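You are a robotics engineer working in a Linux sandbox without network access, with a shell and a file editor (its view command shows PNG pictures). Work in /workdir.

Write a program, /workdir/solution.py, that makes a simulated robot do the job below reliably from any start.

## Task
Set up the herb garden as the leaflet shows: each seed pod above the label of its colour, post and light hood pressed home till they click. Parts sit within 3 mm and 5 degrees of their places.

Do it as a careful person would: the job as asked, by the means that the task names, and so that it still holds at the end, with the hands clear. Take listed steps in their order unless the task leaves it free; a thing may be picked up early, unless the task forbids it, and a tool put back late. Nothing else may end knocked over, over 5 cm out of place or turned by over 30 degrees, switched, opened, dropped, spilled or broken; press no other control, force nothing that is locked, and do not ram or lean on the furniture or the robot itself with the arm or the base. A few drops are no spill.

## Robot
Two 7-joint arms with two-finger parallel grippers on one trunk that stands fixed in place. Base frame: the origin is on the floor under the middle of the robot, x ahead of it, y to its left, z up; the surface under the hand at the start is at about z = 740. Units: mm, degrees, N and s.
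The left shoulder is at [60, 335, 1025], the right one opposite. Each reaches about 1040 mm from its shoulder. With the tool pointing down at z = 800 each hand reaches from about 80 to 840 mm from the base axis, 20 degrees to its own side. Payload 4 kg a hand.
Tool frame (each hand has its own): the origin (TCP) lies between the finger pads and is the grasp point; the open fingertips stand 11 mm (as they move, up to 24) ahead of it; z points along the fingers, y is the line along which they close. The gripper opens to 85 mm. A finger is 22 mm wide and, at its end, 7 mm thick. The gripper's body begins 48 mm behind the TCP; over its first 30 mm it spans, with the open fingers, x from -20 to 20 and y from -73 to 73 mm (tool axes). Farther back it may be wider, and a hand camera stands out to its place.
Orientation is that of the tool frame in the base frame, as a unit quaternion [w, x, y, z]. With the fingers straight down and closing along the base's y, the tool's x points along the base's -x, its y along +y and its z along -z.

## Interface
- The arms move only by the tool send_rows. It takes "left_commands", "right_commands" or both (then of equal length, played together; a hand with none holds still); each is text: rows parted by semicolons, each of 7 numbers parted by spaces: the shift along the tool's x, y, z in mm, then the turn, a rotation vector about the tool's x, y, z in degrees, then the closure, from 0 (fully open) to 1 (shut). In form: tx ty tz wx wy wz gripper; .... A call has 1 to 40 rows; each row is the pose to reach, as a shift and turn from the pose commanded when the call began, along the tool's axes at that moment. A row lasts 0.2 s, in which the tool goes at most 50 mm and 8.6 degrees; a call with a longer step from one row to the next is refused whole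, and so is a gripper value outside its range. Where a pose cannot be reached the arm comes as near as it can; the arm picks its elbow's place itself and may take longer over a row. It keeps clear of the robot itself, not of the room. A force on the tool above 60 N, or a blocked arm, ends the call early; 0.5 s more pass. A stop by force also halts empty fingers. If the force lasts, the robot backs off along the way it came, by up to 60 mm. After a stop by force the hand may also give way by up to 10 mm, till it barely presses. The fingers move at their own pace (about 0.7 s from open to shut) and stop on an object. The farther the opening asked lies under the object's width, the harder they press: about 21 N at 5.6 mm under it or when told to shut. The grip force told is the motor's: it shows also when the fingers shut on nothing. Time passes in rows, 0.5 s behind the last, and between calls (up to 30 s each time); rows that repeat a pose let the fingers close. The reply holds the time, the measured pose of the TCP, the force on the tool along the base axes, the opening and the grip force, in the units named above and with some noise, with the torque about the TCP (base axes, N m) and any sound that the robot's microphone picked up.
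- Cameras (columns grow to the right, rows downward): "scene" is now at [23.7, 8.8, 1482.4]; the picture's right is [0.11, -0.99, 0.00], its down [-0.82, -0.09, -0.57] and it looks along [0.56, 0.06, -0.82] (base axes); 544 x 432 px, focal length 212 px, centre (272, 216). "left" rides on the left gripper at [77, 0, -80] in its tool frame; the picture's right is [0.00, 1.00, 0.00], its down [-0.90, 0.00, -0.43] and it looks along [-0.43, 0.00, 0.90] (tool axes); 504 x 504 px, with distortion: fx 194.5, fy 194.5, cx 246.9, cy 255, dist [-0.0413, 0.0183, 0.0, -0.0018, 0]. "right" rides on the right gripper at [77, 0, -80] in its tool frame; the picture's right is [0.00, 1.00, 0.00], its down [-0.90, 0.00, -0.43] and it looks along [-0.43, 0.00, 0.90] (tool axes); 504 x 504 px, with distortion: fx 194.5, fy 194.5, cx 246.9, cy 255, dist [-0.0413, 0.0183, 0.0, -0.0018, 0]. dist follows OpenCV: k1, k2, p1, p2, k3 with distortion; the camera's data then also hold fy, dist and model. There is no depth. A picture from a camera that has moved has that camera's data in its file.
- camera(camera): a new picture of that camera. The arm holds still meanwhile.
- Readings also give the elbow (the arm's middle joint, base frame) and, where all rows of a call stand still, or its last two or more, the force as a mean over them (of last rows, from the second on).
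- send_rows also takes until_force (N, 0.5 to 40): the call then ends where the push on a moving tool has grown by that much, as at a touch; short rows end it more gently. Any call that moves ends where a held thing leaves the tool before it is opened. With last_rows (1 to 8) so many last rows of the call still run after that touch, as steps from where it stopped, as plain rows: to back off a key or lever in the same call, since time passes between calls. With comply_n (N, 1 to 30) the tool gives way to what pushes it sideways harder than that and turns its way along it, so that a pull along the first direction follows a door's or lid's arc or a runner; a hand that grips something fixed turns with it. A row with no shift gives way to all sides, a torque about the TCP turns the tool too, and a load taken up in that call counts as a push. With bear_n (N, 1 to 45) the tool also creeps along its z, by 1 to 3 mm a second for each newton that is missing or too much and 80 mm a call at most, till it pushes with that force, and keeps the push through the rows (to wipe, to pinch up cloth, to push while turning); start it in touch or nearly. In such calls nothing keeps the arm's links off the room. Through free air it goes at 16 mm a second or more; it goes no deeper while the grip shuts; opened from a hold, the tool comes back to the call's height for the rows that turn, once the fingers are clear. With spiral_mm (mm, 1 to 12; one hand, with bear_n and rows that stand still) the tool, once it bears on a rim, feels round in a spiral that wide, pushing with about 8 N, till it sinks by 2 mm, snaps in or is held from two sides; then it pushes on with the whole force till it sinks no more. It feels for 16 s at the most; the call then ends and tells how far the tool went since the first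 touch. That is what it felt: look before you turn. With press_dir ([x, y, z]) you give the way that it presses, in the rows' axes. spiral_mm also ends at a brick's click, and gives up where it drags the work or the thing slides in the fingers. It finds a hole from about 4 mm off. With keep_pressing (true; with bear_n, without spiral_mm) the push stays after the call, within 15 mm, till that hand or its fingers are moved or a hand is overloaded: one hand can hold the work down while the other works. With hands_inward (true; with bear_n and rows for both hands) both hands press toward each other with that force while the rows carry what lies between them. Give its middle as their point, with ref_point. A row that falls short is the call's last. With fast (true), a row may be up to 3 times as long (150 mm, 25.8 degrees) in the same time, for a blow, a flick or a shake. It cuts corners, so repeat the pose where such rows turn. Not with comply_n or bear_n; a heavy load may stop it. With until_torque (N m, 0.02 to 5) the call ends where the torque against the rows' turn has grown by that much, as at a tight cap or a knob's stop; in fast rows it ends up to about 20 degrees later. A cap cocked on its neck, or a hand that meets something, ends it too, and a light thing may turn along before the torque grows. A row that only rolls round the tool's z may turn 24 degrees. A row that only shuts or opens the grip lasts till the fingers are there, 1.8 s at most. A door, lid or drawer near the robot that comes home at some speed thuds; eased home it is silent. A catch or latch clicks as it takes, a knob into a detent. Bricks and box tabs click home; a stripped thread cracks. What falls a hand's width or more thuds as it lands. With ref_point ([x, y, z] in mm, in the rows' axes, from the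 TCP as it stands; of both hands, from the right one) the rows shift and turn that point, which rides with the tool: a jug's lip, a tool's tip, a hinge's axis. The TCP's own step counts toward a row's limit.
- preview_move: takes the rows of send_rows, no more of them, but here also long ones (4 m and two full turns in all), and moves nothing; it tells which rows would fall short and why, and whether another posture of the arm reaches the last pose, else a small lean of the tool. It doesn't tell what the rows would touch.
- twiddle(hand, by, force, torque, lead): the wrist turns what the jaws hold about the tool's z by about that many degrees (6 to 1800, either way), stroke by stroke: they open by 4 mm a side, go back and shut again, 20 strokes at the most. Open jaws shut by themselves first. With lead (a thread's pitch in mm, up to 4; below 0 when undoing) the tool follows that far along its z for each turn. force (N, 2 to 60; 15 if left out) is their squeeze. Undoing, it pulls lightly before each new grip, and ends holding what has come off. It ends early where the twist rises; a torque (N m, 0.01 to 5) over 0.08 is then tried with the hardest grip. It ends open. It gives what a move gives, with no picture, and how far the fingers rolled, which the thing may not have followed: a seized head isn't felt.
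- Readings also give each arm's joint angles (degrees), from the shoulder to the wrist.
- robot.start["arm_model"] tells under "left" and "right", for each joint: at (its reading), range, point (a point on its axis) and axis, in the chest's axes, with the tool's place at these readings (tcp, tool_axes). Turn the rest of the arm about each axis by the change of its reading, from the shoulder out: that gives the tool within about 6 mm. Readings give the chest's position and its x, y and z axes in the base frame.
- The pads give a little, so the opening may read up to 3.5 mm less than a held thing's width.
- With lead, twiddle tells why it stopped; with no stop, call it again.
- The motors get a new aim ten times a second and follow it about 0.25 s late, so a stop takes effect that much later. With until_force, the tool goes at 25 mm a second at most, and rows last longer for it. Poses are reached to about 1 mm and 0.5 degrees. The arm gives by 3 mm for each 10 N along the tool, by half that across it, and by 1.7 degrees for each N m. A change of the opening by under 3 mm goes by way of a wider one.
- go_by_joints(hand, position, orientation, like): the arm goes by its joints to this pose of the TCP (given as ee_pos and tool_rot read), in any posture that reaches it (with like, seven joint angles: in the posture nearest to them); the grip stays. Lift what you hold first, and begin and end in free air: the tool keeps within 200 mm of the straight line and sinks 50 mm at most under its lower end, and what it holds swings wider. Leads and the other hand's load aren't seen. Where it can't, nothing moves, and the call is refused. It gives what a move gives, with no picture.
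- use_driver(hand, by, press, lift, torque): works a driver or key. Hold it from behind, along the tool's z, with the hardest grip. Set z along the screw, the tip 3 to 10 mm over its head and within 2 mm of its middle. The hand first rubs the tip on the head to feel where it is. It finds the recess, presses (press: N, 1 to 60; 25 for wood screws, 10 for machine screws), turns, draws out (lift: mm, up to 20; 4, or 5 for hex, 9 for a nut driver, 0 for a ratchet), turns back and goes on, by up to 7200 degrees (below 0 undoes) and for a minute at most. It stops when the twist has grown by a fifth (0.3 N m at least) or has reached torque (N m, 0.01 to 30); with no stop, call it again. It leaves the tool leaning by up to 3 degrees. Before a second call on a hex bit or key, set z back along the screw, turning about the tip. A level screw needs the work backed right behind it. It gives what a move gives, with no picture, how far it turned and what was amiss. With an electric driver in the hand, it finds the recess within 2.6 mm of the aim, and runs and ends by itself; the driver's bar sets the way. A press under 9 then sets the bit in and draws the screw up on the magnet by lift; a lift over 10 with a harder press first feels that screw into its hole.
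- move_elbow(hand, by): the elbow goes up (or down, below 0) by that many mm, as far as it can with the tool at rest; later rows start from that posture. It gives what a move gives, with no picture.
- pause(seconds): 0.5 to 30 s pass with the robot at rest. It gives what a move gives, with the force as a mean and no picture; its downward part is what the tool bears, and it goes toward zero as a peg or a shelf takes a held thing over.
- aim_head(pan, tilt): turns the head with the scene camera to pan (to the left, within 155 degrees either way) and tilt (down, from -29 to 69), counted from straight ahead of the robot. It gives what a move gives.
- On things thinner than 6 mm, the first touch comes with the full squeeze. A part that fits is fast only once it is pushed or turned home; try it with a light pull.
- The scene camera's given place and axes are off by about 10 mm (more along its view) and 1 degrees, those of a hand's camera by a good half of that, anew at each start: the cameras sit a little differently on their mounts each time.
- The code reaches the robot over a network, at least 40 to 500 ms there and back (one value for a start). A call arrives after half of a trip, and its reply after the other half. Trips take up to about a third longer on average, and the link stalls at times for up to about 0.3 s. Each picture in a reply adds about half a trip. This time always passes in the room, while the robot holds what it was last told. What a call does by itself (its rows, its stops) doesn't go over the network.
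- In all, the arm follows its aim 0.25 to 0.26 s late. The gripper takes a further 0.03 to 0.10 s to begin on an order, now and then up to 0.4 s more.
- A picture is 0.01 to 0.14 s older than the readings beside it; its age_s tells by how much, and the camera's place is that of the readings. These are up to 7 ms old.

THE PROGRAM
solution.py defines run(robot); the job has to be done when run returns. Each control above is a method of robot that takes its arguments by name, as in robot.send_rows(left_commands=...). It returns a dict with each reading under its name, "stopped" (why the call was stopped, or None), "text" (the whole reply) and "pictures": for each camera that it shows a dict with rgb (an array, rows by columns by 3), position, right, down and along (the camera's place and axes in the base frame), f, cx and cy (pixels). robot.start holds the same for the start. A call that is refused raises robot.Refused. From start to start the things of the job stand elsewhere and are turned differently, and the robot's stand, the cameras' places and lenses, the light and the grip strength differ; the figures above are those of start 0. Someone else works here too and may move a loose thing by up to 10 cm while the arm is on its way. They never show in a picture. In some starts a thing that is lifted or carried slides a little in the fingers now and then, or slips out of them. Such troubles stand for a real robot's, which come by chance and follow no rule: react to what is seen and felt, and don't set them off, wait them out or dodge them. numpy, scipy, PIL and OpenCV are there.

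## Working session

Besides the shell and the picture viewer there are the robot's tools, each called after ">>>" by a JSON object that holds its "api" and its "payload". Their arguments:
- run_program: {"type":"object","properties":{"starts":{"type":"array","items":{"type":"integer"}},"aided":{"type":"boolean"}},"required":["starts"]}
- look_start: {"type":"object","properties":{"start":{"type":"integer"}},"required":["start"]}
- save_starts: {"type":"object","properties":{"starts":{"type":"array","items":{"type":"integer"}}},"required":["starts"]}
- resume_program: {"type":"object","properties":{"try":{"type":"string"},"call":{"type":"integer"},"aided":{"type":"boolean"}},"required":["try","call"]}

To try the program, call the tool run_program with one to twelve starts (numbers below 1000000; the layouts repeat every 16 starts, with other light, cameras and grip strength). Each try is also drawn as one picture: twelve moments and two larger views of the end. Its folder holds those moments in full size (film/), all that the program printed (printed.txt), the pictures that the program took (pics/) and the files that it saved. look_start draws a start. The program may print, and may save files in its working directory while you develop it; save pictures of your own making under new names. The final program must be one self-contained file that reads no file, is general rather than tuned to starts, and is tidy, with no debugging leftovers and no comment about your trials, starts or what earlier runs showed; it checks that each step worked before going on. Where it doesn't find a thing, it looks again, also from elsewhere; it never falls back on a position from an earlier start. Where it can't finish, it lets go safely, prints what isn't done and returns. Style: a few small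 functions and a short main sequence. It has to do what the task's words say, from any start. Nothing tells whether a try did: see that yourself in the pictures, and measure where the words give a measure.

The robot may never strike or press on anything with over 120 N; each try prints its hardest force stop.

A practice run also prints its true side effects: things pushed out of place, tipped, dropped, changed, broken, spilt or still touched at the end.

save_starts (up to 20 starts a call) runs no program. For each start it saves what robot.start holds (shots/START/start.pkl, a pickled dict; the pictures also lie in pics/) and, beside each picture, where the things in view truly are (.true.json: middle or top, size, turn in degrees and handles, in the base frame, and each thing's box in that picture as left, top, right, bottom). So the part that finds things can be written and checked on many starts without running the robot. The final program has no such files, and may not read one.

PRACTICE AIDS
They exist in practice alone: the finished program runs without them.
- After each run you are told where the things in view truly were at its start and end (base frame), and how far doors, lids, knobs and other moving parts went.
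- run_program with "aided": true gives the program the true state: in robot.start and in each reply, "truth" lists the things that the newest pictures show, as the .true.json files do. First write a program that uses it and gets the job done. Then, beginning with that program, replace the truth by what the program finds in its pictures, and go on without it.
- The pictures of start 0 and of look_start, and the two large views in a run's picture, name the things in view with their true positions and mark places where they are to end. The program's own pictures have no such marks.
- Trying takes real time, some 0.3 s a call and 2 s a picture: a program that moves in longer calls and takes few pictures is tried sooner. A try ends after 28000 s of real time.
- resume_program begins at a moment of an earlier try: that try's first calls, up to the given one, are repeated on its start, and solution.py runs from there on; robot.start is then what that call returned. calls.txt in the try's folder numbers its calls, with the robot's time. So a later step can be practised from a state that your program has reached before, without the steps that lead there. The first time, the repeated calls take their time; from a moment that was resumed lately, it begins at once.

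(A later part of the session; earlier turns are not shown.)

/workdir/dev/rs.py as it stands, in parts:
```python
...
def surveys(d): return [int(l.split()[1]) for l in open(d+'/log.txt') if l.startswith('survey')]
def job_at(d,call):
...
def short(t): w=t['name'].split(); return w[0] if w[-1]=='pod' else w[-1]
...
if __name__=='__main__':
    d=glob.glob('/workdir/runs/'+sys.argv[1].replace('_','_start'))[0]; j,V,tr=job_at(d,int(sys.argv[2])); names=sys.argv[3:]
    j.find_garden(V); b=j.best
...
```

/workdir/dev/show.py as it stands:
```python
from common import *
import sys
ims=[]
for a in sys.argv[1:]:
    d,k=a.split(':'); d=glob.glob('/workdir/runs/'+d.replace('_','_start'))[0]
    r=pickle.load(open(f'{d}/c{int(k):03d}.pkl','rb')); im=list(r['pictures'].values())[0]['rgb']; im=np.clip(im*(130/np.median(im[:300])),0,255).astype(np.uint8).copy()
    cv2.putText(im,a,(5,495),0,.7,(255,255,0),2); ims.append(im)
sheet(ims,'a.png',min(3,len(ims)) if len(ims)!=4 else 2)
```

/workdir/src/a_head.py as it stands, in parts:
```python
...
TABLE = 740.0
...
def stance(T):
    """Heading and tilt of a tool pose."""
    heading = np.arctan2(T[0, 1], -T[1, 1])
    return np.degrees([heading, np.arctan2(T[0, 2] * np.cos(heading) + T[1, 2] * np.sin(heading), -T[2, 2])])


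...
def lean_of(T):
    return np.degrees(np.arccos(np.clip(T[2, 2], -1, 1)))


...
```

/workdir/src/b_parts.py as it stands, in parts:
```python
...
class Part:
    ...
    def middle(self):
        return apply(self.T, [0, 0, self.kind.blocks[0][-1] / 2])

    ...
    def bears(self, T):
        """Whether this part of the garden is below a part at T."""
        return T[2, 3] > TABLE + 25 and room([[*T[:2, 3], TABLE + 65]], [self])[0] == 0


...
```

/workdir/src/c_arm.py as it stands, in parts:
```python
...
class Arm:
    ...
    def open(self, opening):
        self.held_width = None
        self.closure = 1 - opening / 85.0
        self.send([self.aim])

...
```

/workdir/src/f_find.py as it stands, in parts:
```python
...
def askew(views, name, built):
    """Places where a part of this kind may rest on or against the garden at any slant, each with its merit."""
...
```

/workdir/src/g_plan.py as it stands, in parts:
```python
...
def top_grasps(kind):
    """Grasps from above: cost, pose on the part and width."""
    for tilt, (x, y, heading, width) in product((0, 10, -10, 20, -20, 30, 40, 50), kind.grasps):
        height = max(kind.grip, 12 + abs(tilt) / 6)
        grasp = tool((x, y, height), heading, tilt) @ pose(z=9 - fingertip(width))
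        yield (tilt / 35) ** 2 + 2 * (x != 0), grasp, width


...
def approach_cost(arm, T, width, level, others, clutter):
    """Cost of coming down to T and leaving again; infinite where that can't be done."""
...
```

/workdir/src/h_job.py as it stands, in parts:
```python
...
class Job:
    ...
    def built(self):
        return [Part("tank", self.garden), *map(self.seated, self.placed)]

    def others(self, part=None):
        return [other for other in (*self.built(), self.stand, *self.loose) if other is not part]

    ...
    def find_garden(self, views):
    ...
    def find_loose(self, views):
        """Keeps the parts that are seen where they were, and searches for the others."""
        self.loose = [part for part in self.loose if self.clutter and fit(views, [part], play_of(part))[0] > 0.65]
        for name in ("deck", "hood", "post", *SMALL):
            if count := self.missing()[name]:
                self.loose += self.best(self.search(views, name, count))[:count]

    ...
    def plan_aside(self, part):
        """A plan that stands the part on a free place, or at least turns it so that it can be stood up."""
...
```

```bash
cd /workdir; awk '$1>=59 && $1<=73' runs/023_start118/spy.txt | cut -c1-190; echo;  awk '$1>=417 && $1<=424' runs/023_start119/spy.txt | cut -c1-150; grep -A1 "aside post 59" runs/023_start119/log.txt | grep plan; cd dev; cat > t45.py <<'E'
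from rs import *
for run in ('023_117','023_120'):
    d=glob.glob('/workdir/runs/'+run.replace('_','_start'))[0]; j,V,tr=job_at(d,surveys(d)[1]); j.find_garden(V); j.find_loose(V)
    p=[p for p in j.loose if p.name=='deck'][0]; print(p.middle,p.T[:3,2],p.foot,p.floor,j.homes['deck'][:3,3])
    O=j.others(p); Os=[o for o in O if not o.bears(p.T)]; G=list(top_grasps(p.kind))
    for a in j.arms:
        A=np.array([[approach_cost(a,p.T@g,w,p.floor,Os,j.clutter),approach_cost(a,j.homes['deck']@g,w,TABLE,O,j.clutter)] for c,g,w in G])
        print(a.side,(A<99).sum(0),(A.sum(1)<99).sum(),[(stance(g).round().tolist()) for (c,g,w),r in zip(G,A) if r[0]<99][:12],'|',[(stance(g).round().tolist()) for (c,g,w),r in zip(G,A) if r[1]<99][:12])
E
python3 t45.py; python3 show.py 023_118:63 023_118:67 023_118:76
```

```text
59 send rise 159.0 left [550.2, -22.5, 1010.9] w 34.2 F [-0.4, 0.3, -0.1] [35, 43, -1, 49, 1, 88, -5]  
60 go_b by_joints 166.3 left [541.6, -20.9, 1010.0] w 34.2 F [-0.1, -0.5, 0.1] [40, 43, -2, 50, 11, 88, 126]  
61 send come_over 168.3 left [540.9, -21.4, 877.8] w 34.2 F [0.9, 1.1, 0.5] [40, 48, -2, 65, 13, 69, 121]  
63 send pick 171.8 left [541.1, -20.4, 827.4] w 34.2 F [0.1, -0.3, 0.6] [41, 51, -1, 69, 12, 62, 120]  
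65 send grip 173.0 left [541.2, -19.9, 827.7] w 21.9 F [-0.6, 0.8, 1.2] [41, 51, -1, 69, 12, 62, 120]  
67 send rise 175.6 left [540.3, -21.5, 1010.4] w 21.9 F [1.1, 0.1, -4.8] [40, 43, -4, 50, 12, 89, 125]  
68 go_b by_joints 184.9 left [703.3, 86.1, 1009.7] w 21.9 F [0.1, 0.1, -5.3] [27, 44, 1, 50, 14, 71, -44]  
69 send come_over 187.8 left [733.7, 74.8, 827.2] w 22.7 F [-1.4, -0.9, 5.3] [27, 57, 2, 58, 14, 51, -48]  
70 send set_down 188.5 left [733.5, 73.5, 831.0] w 20.9 F [-4.9, -3.6, 1.7] [27, 57, 3, 59, 14, 50, -50] stopped in row 1 (left hand): the force on the tool changed by as much 
71 send open 190.9 left [733.1, 72.2, 832.3] w 34.2 F [-0.5, -0.5, 0.5] [27, 57, 2, 57, 14, 52, -49]  
72 send let_go 192.3 left [735.8, 77.2, 882.7] w 34.2 F [0.2, 0.7, -0.6] [26, 54, 2, 54, 13, 58, -47]  
73 send rise 194.7 left [693.4, 93.3, 1010.6] w 34.2 F [0.2, -0.5, 0.3] [27, 42, 2, 54, 12, 69, -44]  

417 send rise 863.7 right [668.0, -106.1, 1010.4] w 27.7 F [0.8, 0.0, -1.0] [22, 42, 1, 51, 3, 77, -22]  
418 go_by_joints REFUSED it found no way there; nothing moved
419 go_b by_joints 865.7 right [671.4, -17.3, 1010.4] w 27.7 F [-0.2, 0.3, -0.9] [27, 50, 0, 37, 0, 83, 0]  
420 go_by_joints REFUSED it found no way there; nothing moved
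421 go_b by_joints 867.1 right [673.6, 26.7, 1009.3] w 27.7 F [0.3, -0.3, -1.6] [30, 55, 0, 26, 0, 89, 0]  
422 go_by_joints REFUSED it found no way there; nothing moved
423 go_b by_joints 868.0 right [661.6, 40.3, 1010.2] w 27.7 F [-0.1, -0.1, -0.4] [31, 54, -1, 27, 0, 88, 0]  
424 send unload 869.2 right [661.2, 41.0, 1054.0] w 27.7 F [0.5, -0.1, -0.4] [32, 60, 0, 8, 0, 103, 0]  
  plan 1.44 right [ 732. -100.] [-1. 10.] [-91. -50.] w 23.0
  plan 2.41 right [ 732. -101.] [-1. 20.] [-91. -40.] w 23.0
  plan 2.16 right [ 732. -101.] [-1. 10.] [-91. -50.] w 23.0
  plan 1.76 right [ 732. -100.] [-1. 20.] [-91. -40.] w 23.0
[606.2  -1.9 815.8] [0.2 0.  1. ] 807.8795380090926 814.0 [723.7   1.1 740. ]
right [108  25] 25 [[0.0, 0.0], [15.0, 0.0], [30.0, 0.0], [45.0, 0.0], [60.0, 0.0], [75.0, 0.0], [90.0, 0.0], [135.0, 0.0], [150.0, 0.0], [165.0, 0.0], [180.0, 0.0], [-165.0, 0.0]] | [[-30.0, 10.0], [60.0, -10.0], [75.0, -10.0], [90.0, -10.0], [135.0, -10.0], [150.0, -10.0], [-135.0, 20.0], [-45.0, 20.0], [-30.0, 20.0], [45.0, -20.0], [60.0, -20.0], [135.0, -20.0]]
left [110  27] 27 [[0.0, 0.0], [15.0, 0.0], [30.0, 0.0], [90.0, 0.0], [105.0, 0.0], [120.0, 0.0], [135.0, 0.0], [150.0, 0.0], [165.0, 0.0], [180.0, 0.0], [-165.0, 0.0], [-150.0, -0.0]] | [[-150.0, 10.0], [30.0, -10.0], [45.0, -10.0], [90.0, -10.0], [105.0, -10.0], [120.0, -10.0], [-150.0, 20.0], [-135.0, 20.0], [-45.0, 20.0], [30.0, -20.0], [45.0, -20.0], [120.0, -20.0]]
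[721.8 -20.6 769. ] [0.8 0.3 0.5] 725.5213422938263 725.5213422938263 [768.8 -23.1 740. ]
right [ 0 26] 0 [] | [[-90.0, -10.0], [-45.0, -10.0], [135.0, 20.0], [150.0, 20.0], [165.0, 20.0], [-45.0, -20.0], [-30.0, -20.0], [-15.0, -20.0], [45.0, 30.0], [60.0, 30.0], [75.0, 30.0], [90.0, 30.0]]
left [ 0 23] 0 [] | [[15.0, 20.0], [30.0, 20.0], [45.0, 20.0], [-165.0, -20.0], [-150.0, -20.0], [-75.0, -20.0], [15.0, 30.0], [30.0, 30.0], [45.0, 30.0], [60.0, 30.0], [75.0, 30.0], [90.0, 30.0]]Traceback (most recent call last):
  File "/workdir/dev/show.py", line 6, in <module>
    r=pickle.load(open(f'{d}/c{int(k):03d}.pkl','rb')); im=list(r['pictures'].values())[0]['rgb']; im=np.clip(im*(130/np.median(im[:300])),0,255).astype(np.uint8).copy()
                  ~~~~^^^^^^^^^^^^^^^^^^^^^^^^^^^^^^^
FileNotFoundError: [Errno 2] No such file or directory: '/workdir/runs/023_start118/c063.pkl'
```

View /workdir/dev/a.png

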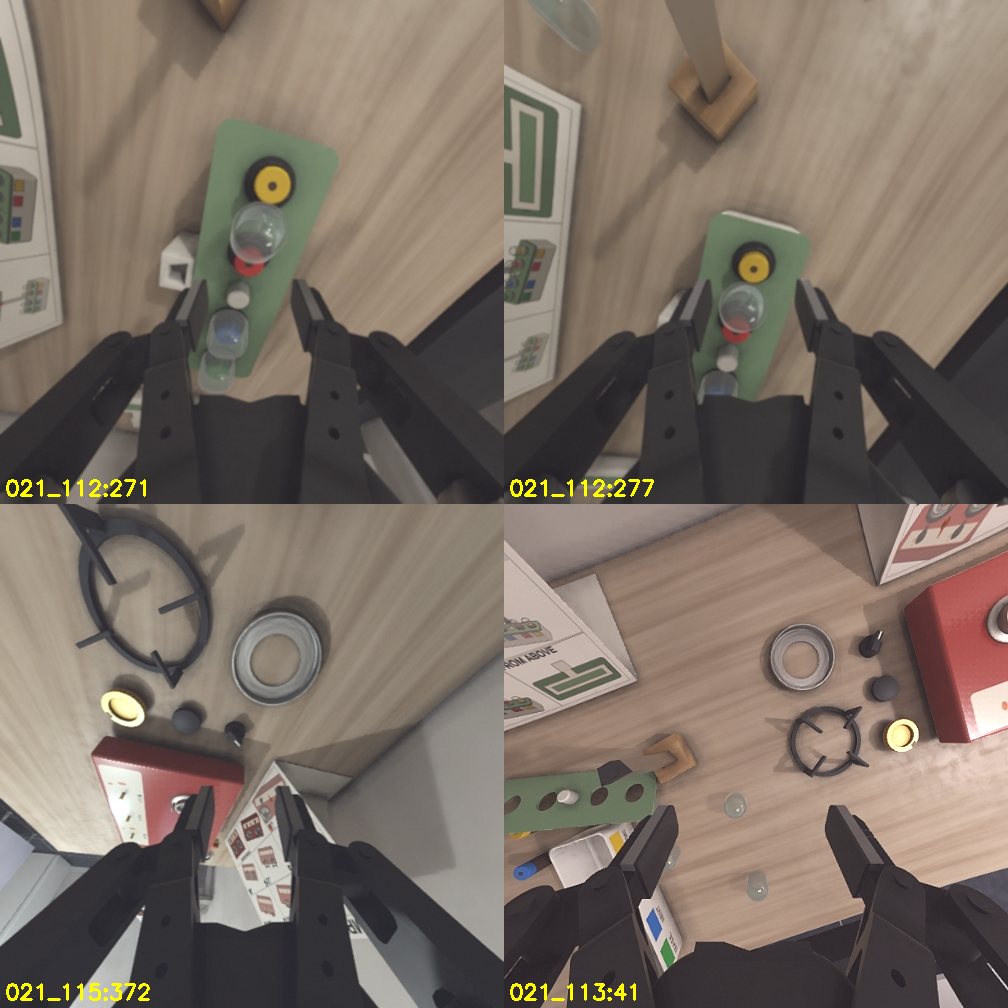

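```bash
cd /workdir
grep -h "send carry" runs/019_start8[0-3]/spy.txt | awk '{print $10,$14}' | tr -d ']' | awk '{k=int($1/4)*4; s[k]+=$2; n[k]++} END{for(k in s)print k,s[k]/n[k],n[k]}'; sed -n '/^survey 2[78][0-9]/,/call 301/p' runs/023_start122/log.txt | cut -c1-150 | tail -9; awk '$1>=262 && $1<=265 || $1>=298 && $1<=301' runs/023_start122/spy.txt | cut -c1-200; cd dev;  cat > t45.py <<'E'
from rs import *
d='/workdir/runs/023_start117'; j,V,tr=job_at(d,surveys(d)[1]); j.find_garden(V); j.find_loose(V)
p=[p for p in j.loose if p.name=='deck'][0]; q=j.plan_aside(p); print(q and q.cost)
print([l[:600] for l in open(d+'/log.txt') if l.startswith('survey')][:2])
_w=winnow
def winnow(*a):
    r=_w(*a); print('  ',len(a[1]),[(round(s,2).item(),p.middle.round().astype(int).tolist(),round(lean_of(p.T))) for s,p in r[:7]]); return r
import common; common.winnow=winnow
d='/workdir/runs/023_start122'
for call in surveys(d)[2:5]:
    j,V,tr=job_at(d,call); j.find_garden(V)
    print(call,[(t['centre'],t['tilt']) for t in tr if short(t)=='dome' and t['centre'][2]>800],len(j.placed)); list(askew(V,'dome',j.built()))
E
python3 t45.py
```

```text
0 -0.3 1
16 -0.725 4
20 -1.38333 6
24 -0.0941176 17
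36 -0.5 2
40 -0.23125 32
44 -1.025 4
262 send grip 553.5 right [563.4, -250.6, 774.9] w 41.6 F [0.2, 0.0, -0.7] [3, 43, -3, 102, -9, 28, 49]  
264 send carry 560.4 right [550.2, 113.3, 904.8] w 41.6 F [0.6, -0.9, -0.9] [44, 47, 6, 61, -6, 62, 9]  
298 go_b by_joints 642.5 left [507.8, 27.8, 1010.3] w 54.7 F [0.0, 0.3, 0.5] [27, 32, 0, 71, -12, 76, -88]  
299 send come_over 644.3 left [507.0, 27.4, 900.9] w 54.7 F [0.7, -0.1, -0.1] [27, 37, 0, 82, -14, 60, -85]  
301 send pick 647.8 left [508.0, 28.4, 855.7] w 54.7 F [-0.3, -0.5, 0.4] [27, 41, 0, 85, -14, 54, -83] stopped in row 13 (left hand): the force on the tool changed by as muc 
0.9156150501508237
["survey 20 ('green', 'blue', 'red', 'yellow') [555.1  -4.7] -89 [('deck', 724, 1, 745, 0), ('hood', 697, 454, 752, 0), ('post', 694, -226, 831, 0), ('green', 544, 223, 764, 0), ('blue', 657, 214, 763, 0), ('red', 841, 252, 763, 0), ('yellow', 740, 194, 763, 0), ('pot', 366, 209, 759, 0), ('pot', 445, 107, 759, 0), ('pot', 719, 289, 759, 0), ('pot', 419, 36, 759, 0), ('dome', 397, -32, 758, 0), ('dome', 467, -253, 758, 0), ('dome', 799, -353, 759, 0), ('dome', 409, -157, 758, 0)] [[-0.6, 5.0, 4.2, 0.4, 0.2, -0.3], [-3.2, -0.3, -12.2, -0.0, 0.1, -0.5]]\n", "survey 53 ('green', 'blue', 'red', 'yellow') [555.3  -4.8] -88 [('hood', 697, 454, 752, 0), ('post', 694, -226, 831, 0), ('green', 544, 223, 764, 0), ('blue', 657, 214, 764, 0), ('red', 841, 252, 763, 0), ('yellow', 740, 194, 763, 0), ('pot', 366, 209, 759, 0), ('pot', 445, 107, 759, 0), ('pot', 720, 289, 759, 0), ('pot', 419, 36, 759, 0), ('dome', 397, -32, 758, 0), ('dome', 468, -253, 758, 0), ('dome', 799, -353, 759, 0), ('dome', 409, -157, 758, 0), ('deck', 606, -2, 816, 9)] [[-0.6, 5.0, 4.2, 0.4, 0.2, -0.3], [-3.2, -0.3, -12.2, -0.0, 0.1, -0.5]]\n"]
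166 [] 6
   170 [(0.56, [552, 111, 833], 3), (0.52, [443, -6, 833], 6), (0.49, [401, -52, 834], 7), (0.44, [451, 0, 836], 24), (0.43, [444, -8, 835], 10), (0.42, [513, 67, 835], 16), (0.39, [403, -50, 829], 27)]
   168 [(0.59, [552, 111, 833], 3), (0.59, [552, 111, 833], 4), (0.58, [552, 111, 833], 2), (0.57, [552, 112, 833], 1), (0.57, [552, 112, 833], 1), (0.56, [553, 112, 833], 2), (0.54, [444, -5, 833], 3)]
   8 [(0.6, [552, 111, 833], 3), (0.59, [552, 111, 833], 4), (0.58, [551, 111, 833], 5), (0.57, [552, 111, 833], 3), (0.57, [552, 111, 833], 2), (0.57, [552, 111, 833], 3), (0.54, [444, -5, 833], 3)]
231 [([520.0, -12.0, 832.0], 11)] 9
   170 [(0.56, [402, -52, 833], 4), (0.54, [402, -51, 833], 5), (0.51, [553, 111, 812], 1), (0.41, [553, 108, 837], 12), (0.41, [512, 69, 824], 21), (0.38, [514, 67, 832], 20), (0.36, [585, 101, 825], 15)]
   168 [(0.57, [401, -52, 825], 174), (0.56, [555, 110, 805], 163), (0.56, [401, -52, 833], 1), (0.56, [403, -52, 833], 8), (0.55, [401, -52, 825], 169), (0.55, [402, -52, 833], 5), (0.55, [402, -52, 825], 168)]
   8 [(0.57, [401, -52, 825], 174), (0.56, [401, -52, 824], 168), (0.56, [401, -52, 833], 1), (0.55, [402, -52, 833], 2), (0.54, [401, -52, 824], 166), (0.54, [402, -52, 833], 3), (0.54, [401, -52, 833], 1)]
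291 [([506.0, 26.0, 833.0], 0)] 9
   170 [(0.58, [546, 128, 833], 1), (0.51, [508, 23, 827], 1), (0.51, [403, -43, 834], 2), (0.5, [546, 128, 813], 11), (0.45, [404, -41, 832], 10), (0.44, [508, 83, 825], 23), (0.42, [511, 28, 841], 22)]
   168 [(0.64, [507, 23, 832], 9), (0.63, [508, 24, 832], 8), (0.63, [508, 24, 836], 12), (0.62, [548, 128, 832], 9), (0.61, [547, 126, 832], 11), (0.6, [547, 127, 817], 142), (0.6, [545, 127, 834], 2)]
   8 [(0.72, [507, 25, 834], 1), (0.71, [507, 25, 834], 2), (0.71, [507, 25, 834], 2), (0.7, [507, 25, 834], 1), (0.6, [547, 126, 831], 11), (0.59, [548, 129, 832], 10), (0.58, [545, 128, 833], 2)]
```

```bash
cd /workdir; cat build.sh; wc -l src/*.py; ls dev runs | head -120
```

```text
Run 013 (vision program, truth only logged): 48 ok, 50 ok (slow), 53/60 hood not done (garden re-measure fails with hood held).
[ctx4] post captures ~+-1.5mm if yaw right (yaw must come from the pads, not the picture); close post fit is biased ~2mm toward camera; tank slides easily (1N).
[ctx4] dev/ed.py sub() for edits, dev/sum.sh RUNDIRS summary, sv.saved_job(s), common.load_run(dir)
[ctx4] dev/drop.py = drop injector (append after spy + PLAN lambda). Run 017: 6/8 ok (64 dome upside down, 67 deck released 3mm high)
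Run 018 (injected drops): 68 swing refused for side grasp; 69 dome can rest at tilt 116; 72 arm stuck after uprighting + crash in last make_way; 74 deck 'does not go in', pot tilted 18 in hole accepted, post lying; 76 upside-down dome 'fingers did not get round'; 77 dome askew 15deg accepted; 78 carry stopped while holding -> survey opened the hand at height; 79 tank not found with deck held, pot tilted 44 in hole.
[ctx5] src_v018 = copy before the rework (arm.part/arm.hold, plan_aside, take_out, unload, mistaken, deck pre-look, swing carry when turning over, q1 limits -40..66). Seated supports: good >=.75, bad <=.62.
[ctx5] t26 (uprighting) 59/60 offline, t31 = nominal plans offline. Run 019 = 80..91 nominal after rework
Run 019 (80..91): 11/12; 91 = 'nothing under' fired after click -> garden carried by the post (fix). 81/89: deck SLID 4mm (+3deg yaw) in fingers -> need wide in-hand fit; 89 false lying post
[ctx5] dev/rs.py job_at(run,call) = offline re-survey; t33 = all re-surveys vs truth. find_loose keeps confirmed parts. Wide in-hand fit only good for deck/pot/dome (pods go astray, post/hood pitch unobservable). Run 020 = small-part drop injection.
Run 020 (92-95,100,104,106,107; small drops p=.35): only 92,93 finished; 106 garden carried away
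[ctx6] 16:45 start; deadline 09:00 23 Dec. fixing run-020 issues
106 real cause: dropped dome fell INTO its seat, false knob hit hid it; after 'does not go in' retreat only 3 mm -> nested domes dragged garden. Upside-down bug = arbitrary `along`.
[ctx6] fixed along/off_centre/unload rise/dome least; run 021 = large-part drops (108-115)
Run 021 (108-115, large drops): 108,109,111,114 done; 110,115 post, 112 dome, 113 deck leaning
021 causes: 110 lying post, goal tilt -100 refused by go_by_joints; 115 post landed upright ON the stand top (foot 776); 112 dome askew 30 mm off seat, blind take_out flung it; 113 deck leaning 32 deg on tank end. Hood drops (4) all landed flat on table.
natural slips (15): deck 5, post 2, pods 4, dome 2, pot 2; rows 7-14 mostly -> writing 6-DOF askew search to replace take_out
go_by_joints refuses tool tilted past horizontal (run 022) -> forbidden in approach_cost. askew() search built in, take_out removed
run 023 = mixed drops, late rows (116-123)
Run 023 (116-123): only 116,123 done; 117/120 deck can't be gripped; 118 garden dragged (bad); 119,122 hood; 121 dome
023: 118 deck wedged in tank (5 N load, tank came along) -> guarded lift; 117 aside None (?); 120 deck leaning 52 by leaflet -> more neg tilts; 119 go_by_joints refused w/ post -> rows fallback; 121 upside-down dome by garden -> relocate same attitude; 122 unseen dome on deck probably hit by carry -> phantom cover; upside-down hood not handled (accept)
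cd /workdir; cat src/[a-z]_*.py > solution.py; [ "$1" = dev ] && cat dev/spy.py >> solution.py; python3 -c "import ast;ast.parse(open('solution.py').read())"; wc -l solution.py
   93 src/a_head.py
  151 src/b_parts.py
  185 src/c_arm.py
  105 src/d_view.py
  131 src/e_fit.py
   98 src/f_find.py
  110 src/g_plan.py
  406 src/h_job.py
   11 src/z_main.py
 1290 total
dev:
a.png
aided.py
b.png
base.py
common.py
drop.py
e1.py
e2.py
e3.py
e4.py
e5.py
e6.py
e7.py
e8.py
ed.py
exp1.py
explore007.py
fit.py
fixL0.npy
fixR0.npy
job1.pkl
job10.pkl
job12.pkl
job15.pkl
job17.pkl
job19.pkl
job2.pkl
job23.pkl
job24.pkl
job3.pkl
job32.pkl
job34.pkl
job36.pkl
job37.pkl
job38.pkl
job4.pkl
job41.pkl
job42.pkl
job43.pkl
job8.pkl
lay.py
log.sh
log.txt
m0.png
m1.png
mont.py
o0.txt
o1.txt
rs.py
show.py
spy.py
src_ctx2
sum.py
sum.sh
sv.py
sw.pkl
t1.py
t10.py
t11.py
t12.py
t13.py
t14.py
t15.py
t16.py
t17.py
t18.py
t19.py
t2.py
t20.py
t21.py
t22.py
t23.py
t24.py
t25.py
t26.py
t27.py
t28.py
t29.py
t3.py
t30.py
t31.py
t32.py
t33.py
t34.py
t35.py
t36.py
t37.py
t38.py
t39.py
t4.py
t40.py
t41.py
t42.py
t43.py
t44.py
t45.py
t5.py
t6.py
t7.py
t8.py
t9.py
vis.py

runs:
002_start1
003_start0
004_start0
005_start0
006_start0
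007_start0
010_start1
010_start10
010_start12
010_start15
010_start2
010_start3
010_start4
010_start8
011_start17
```

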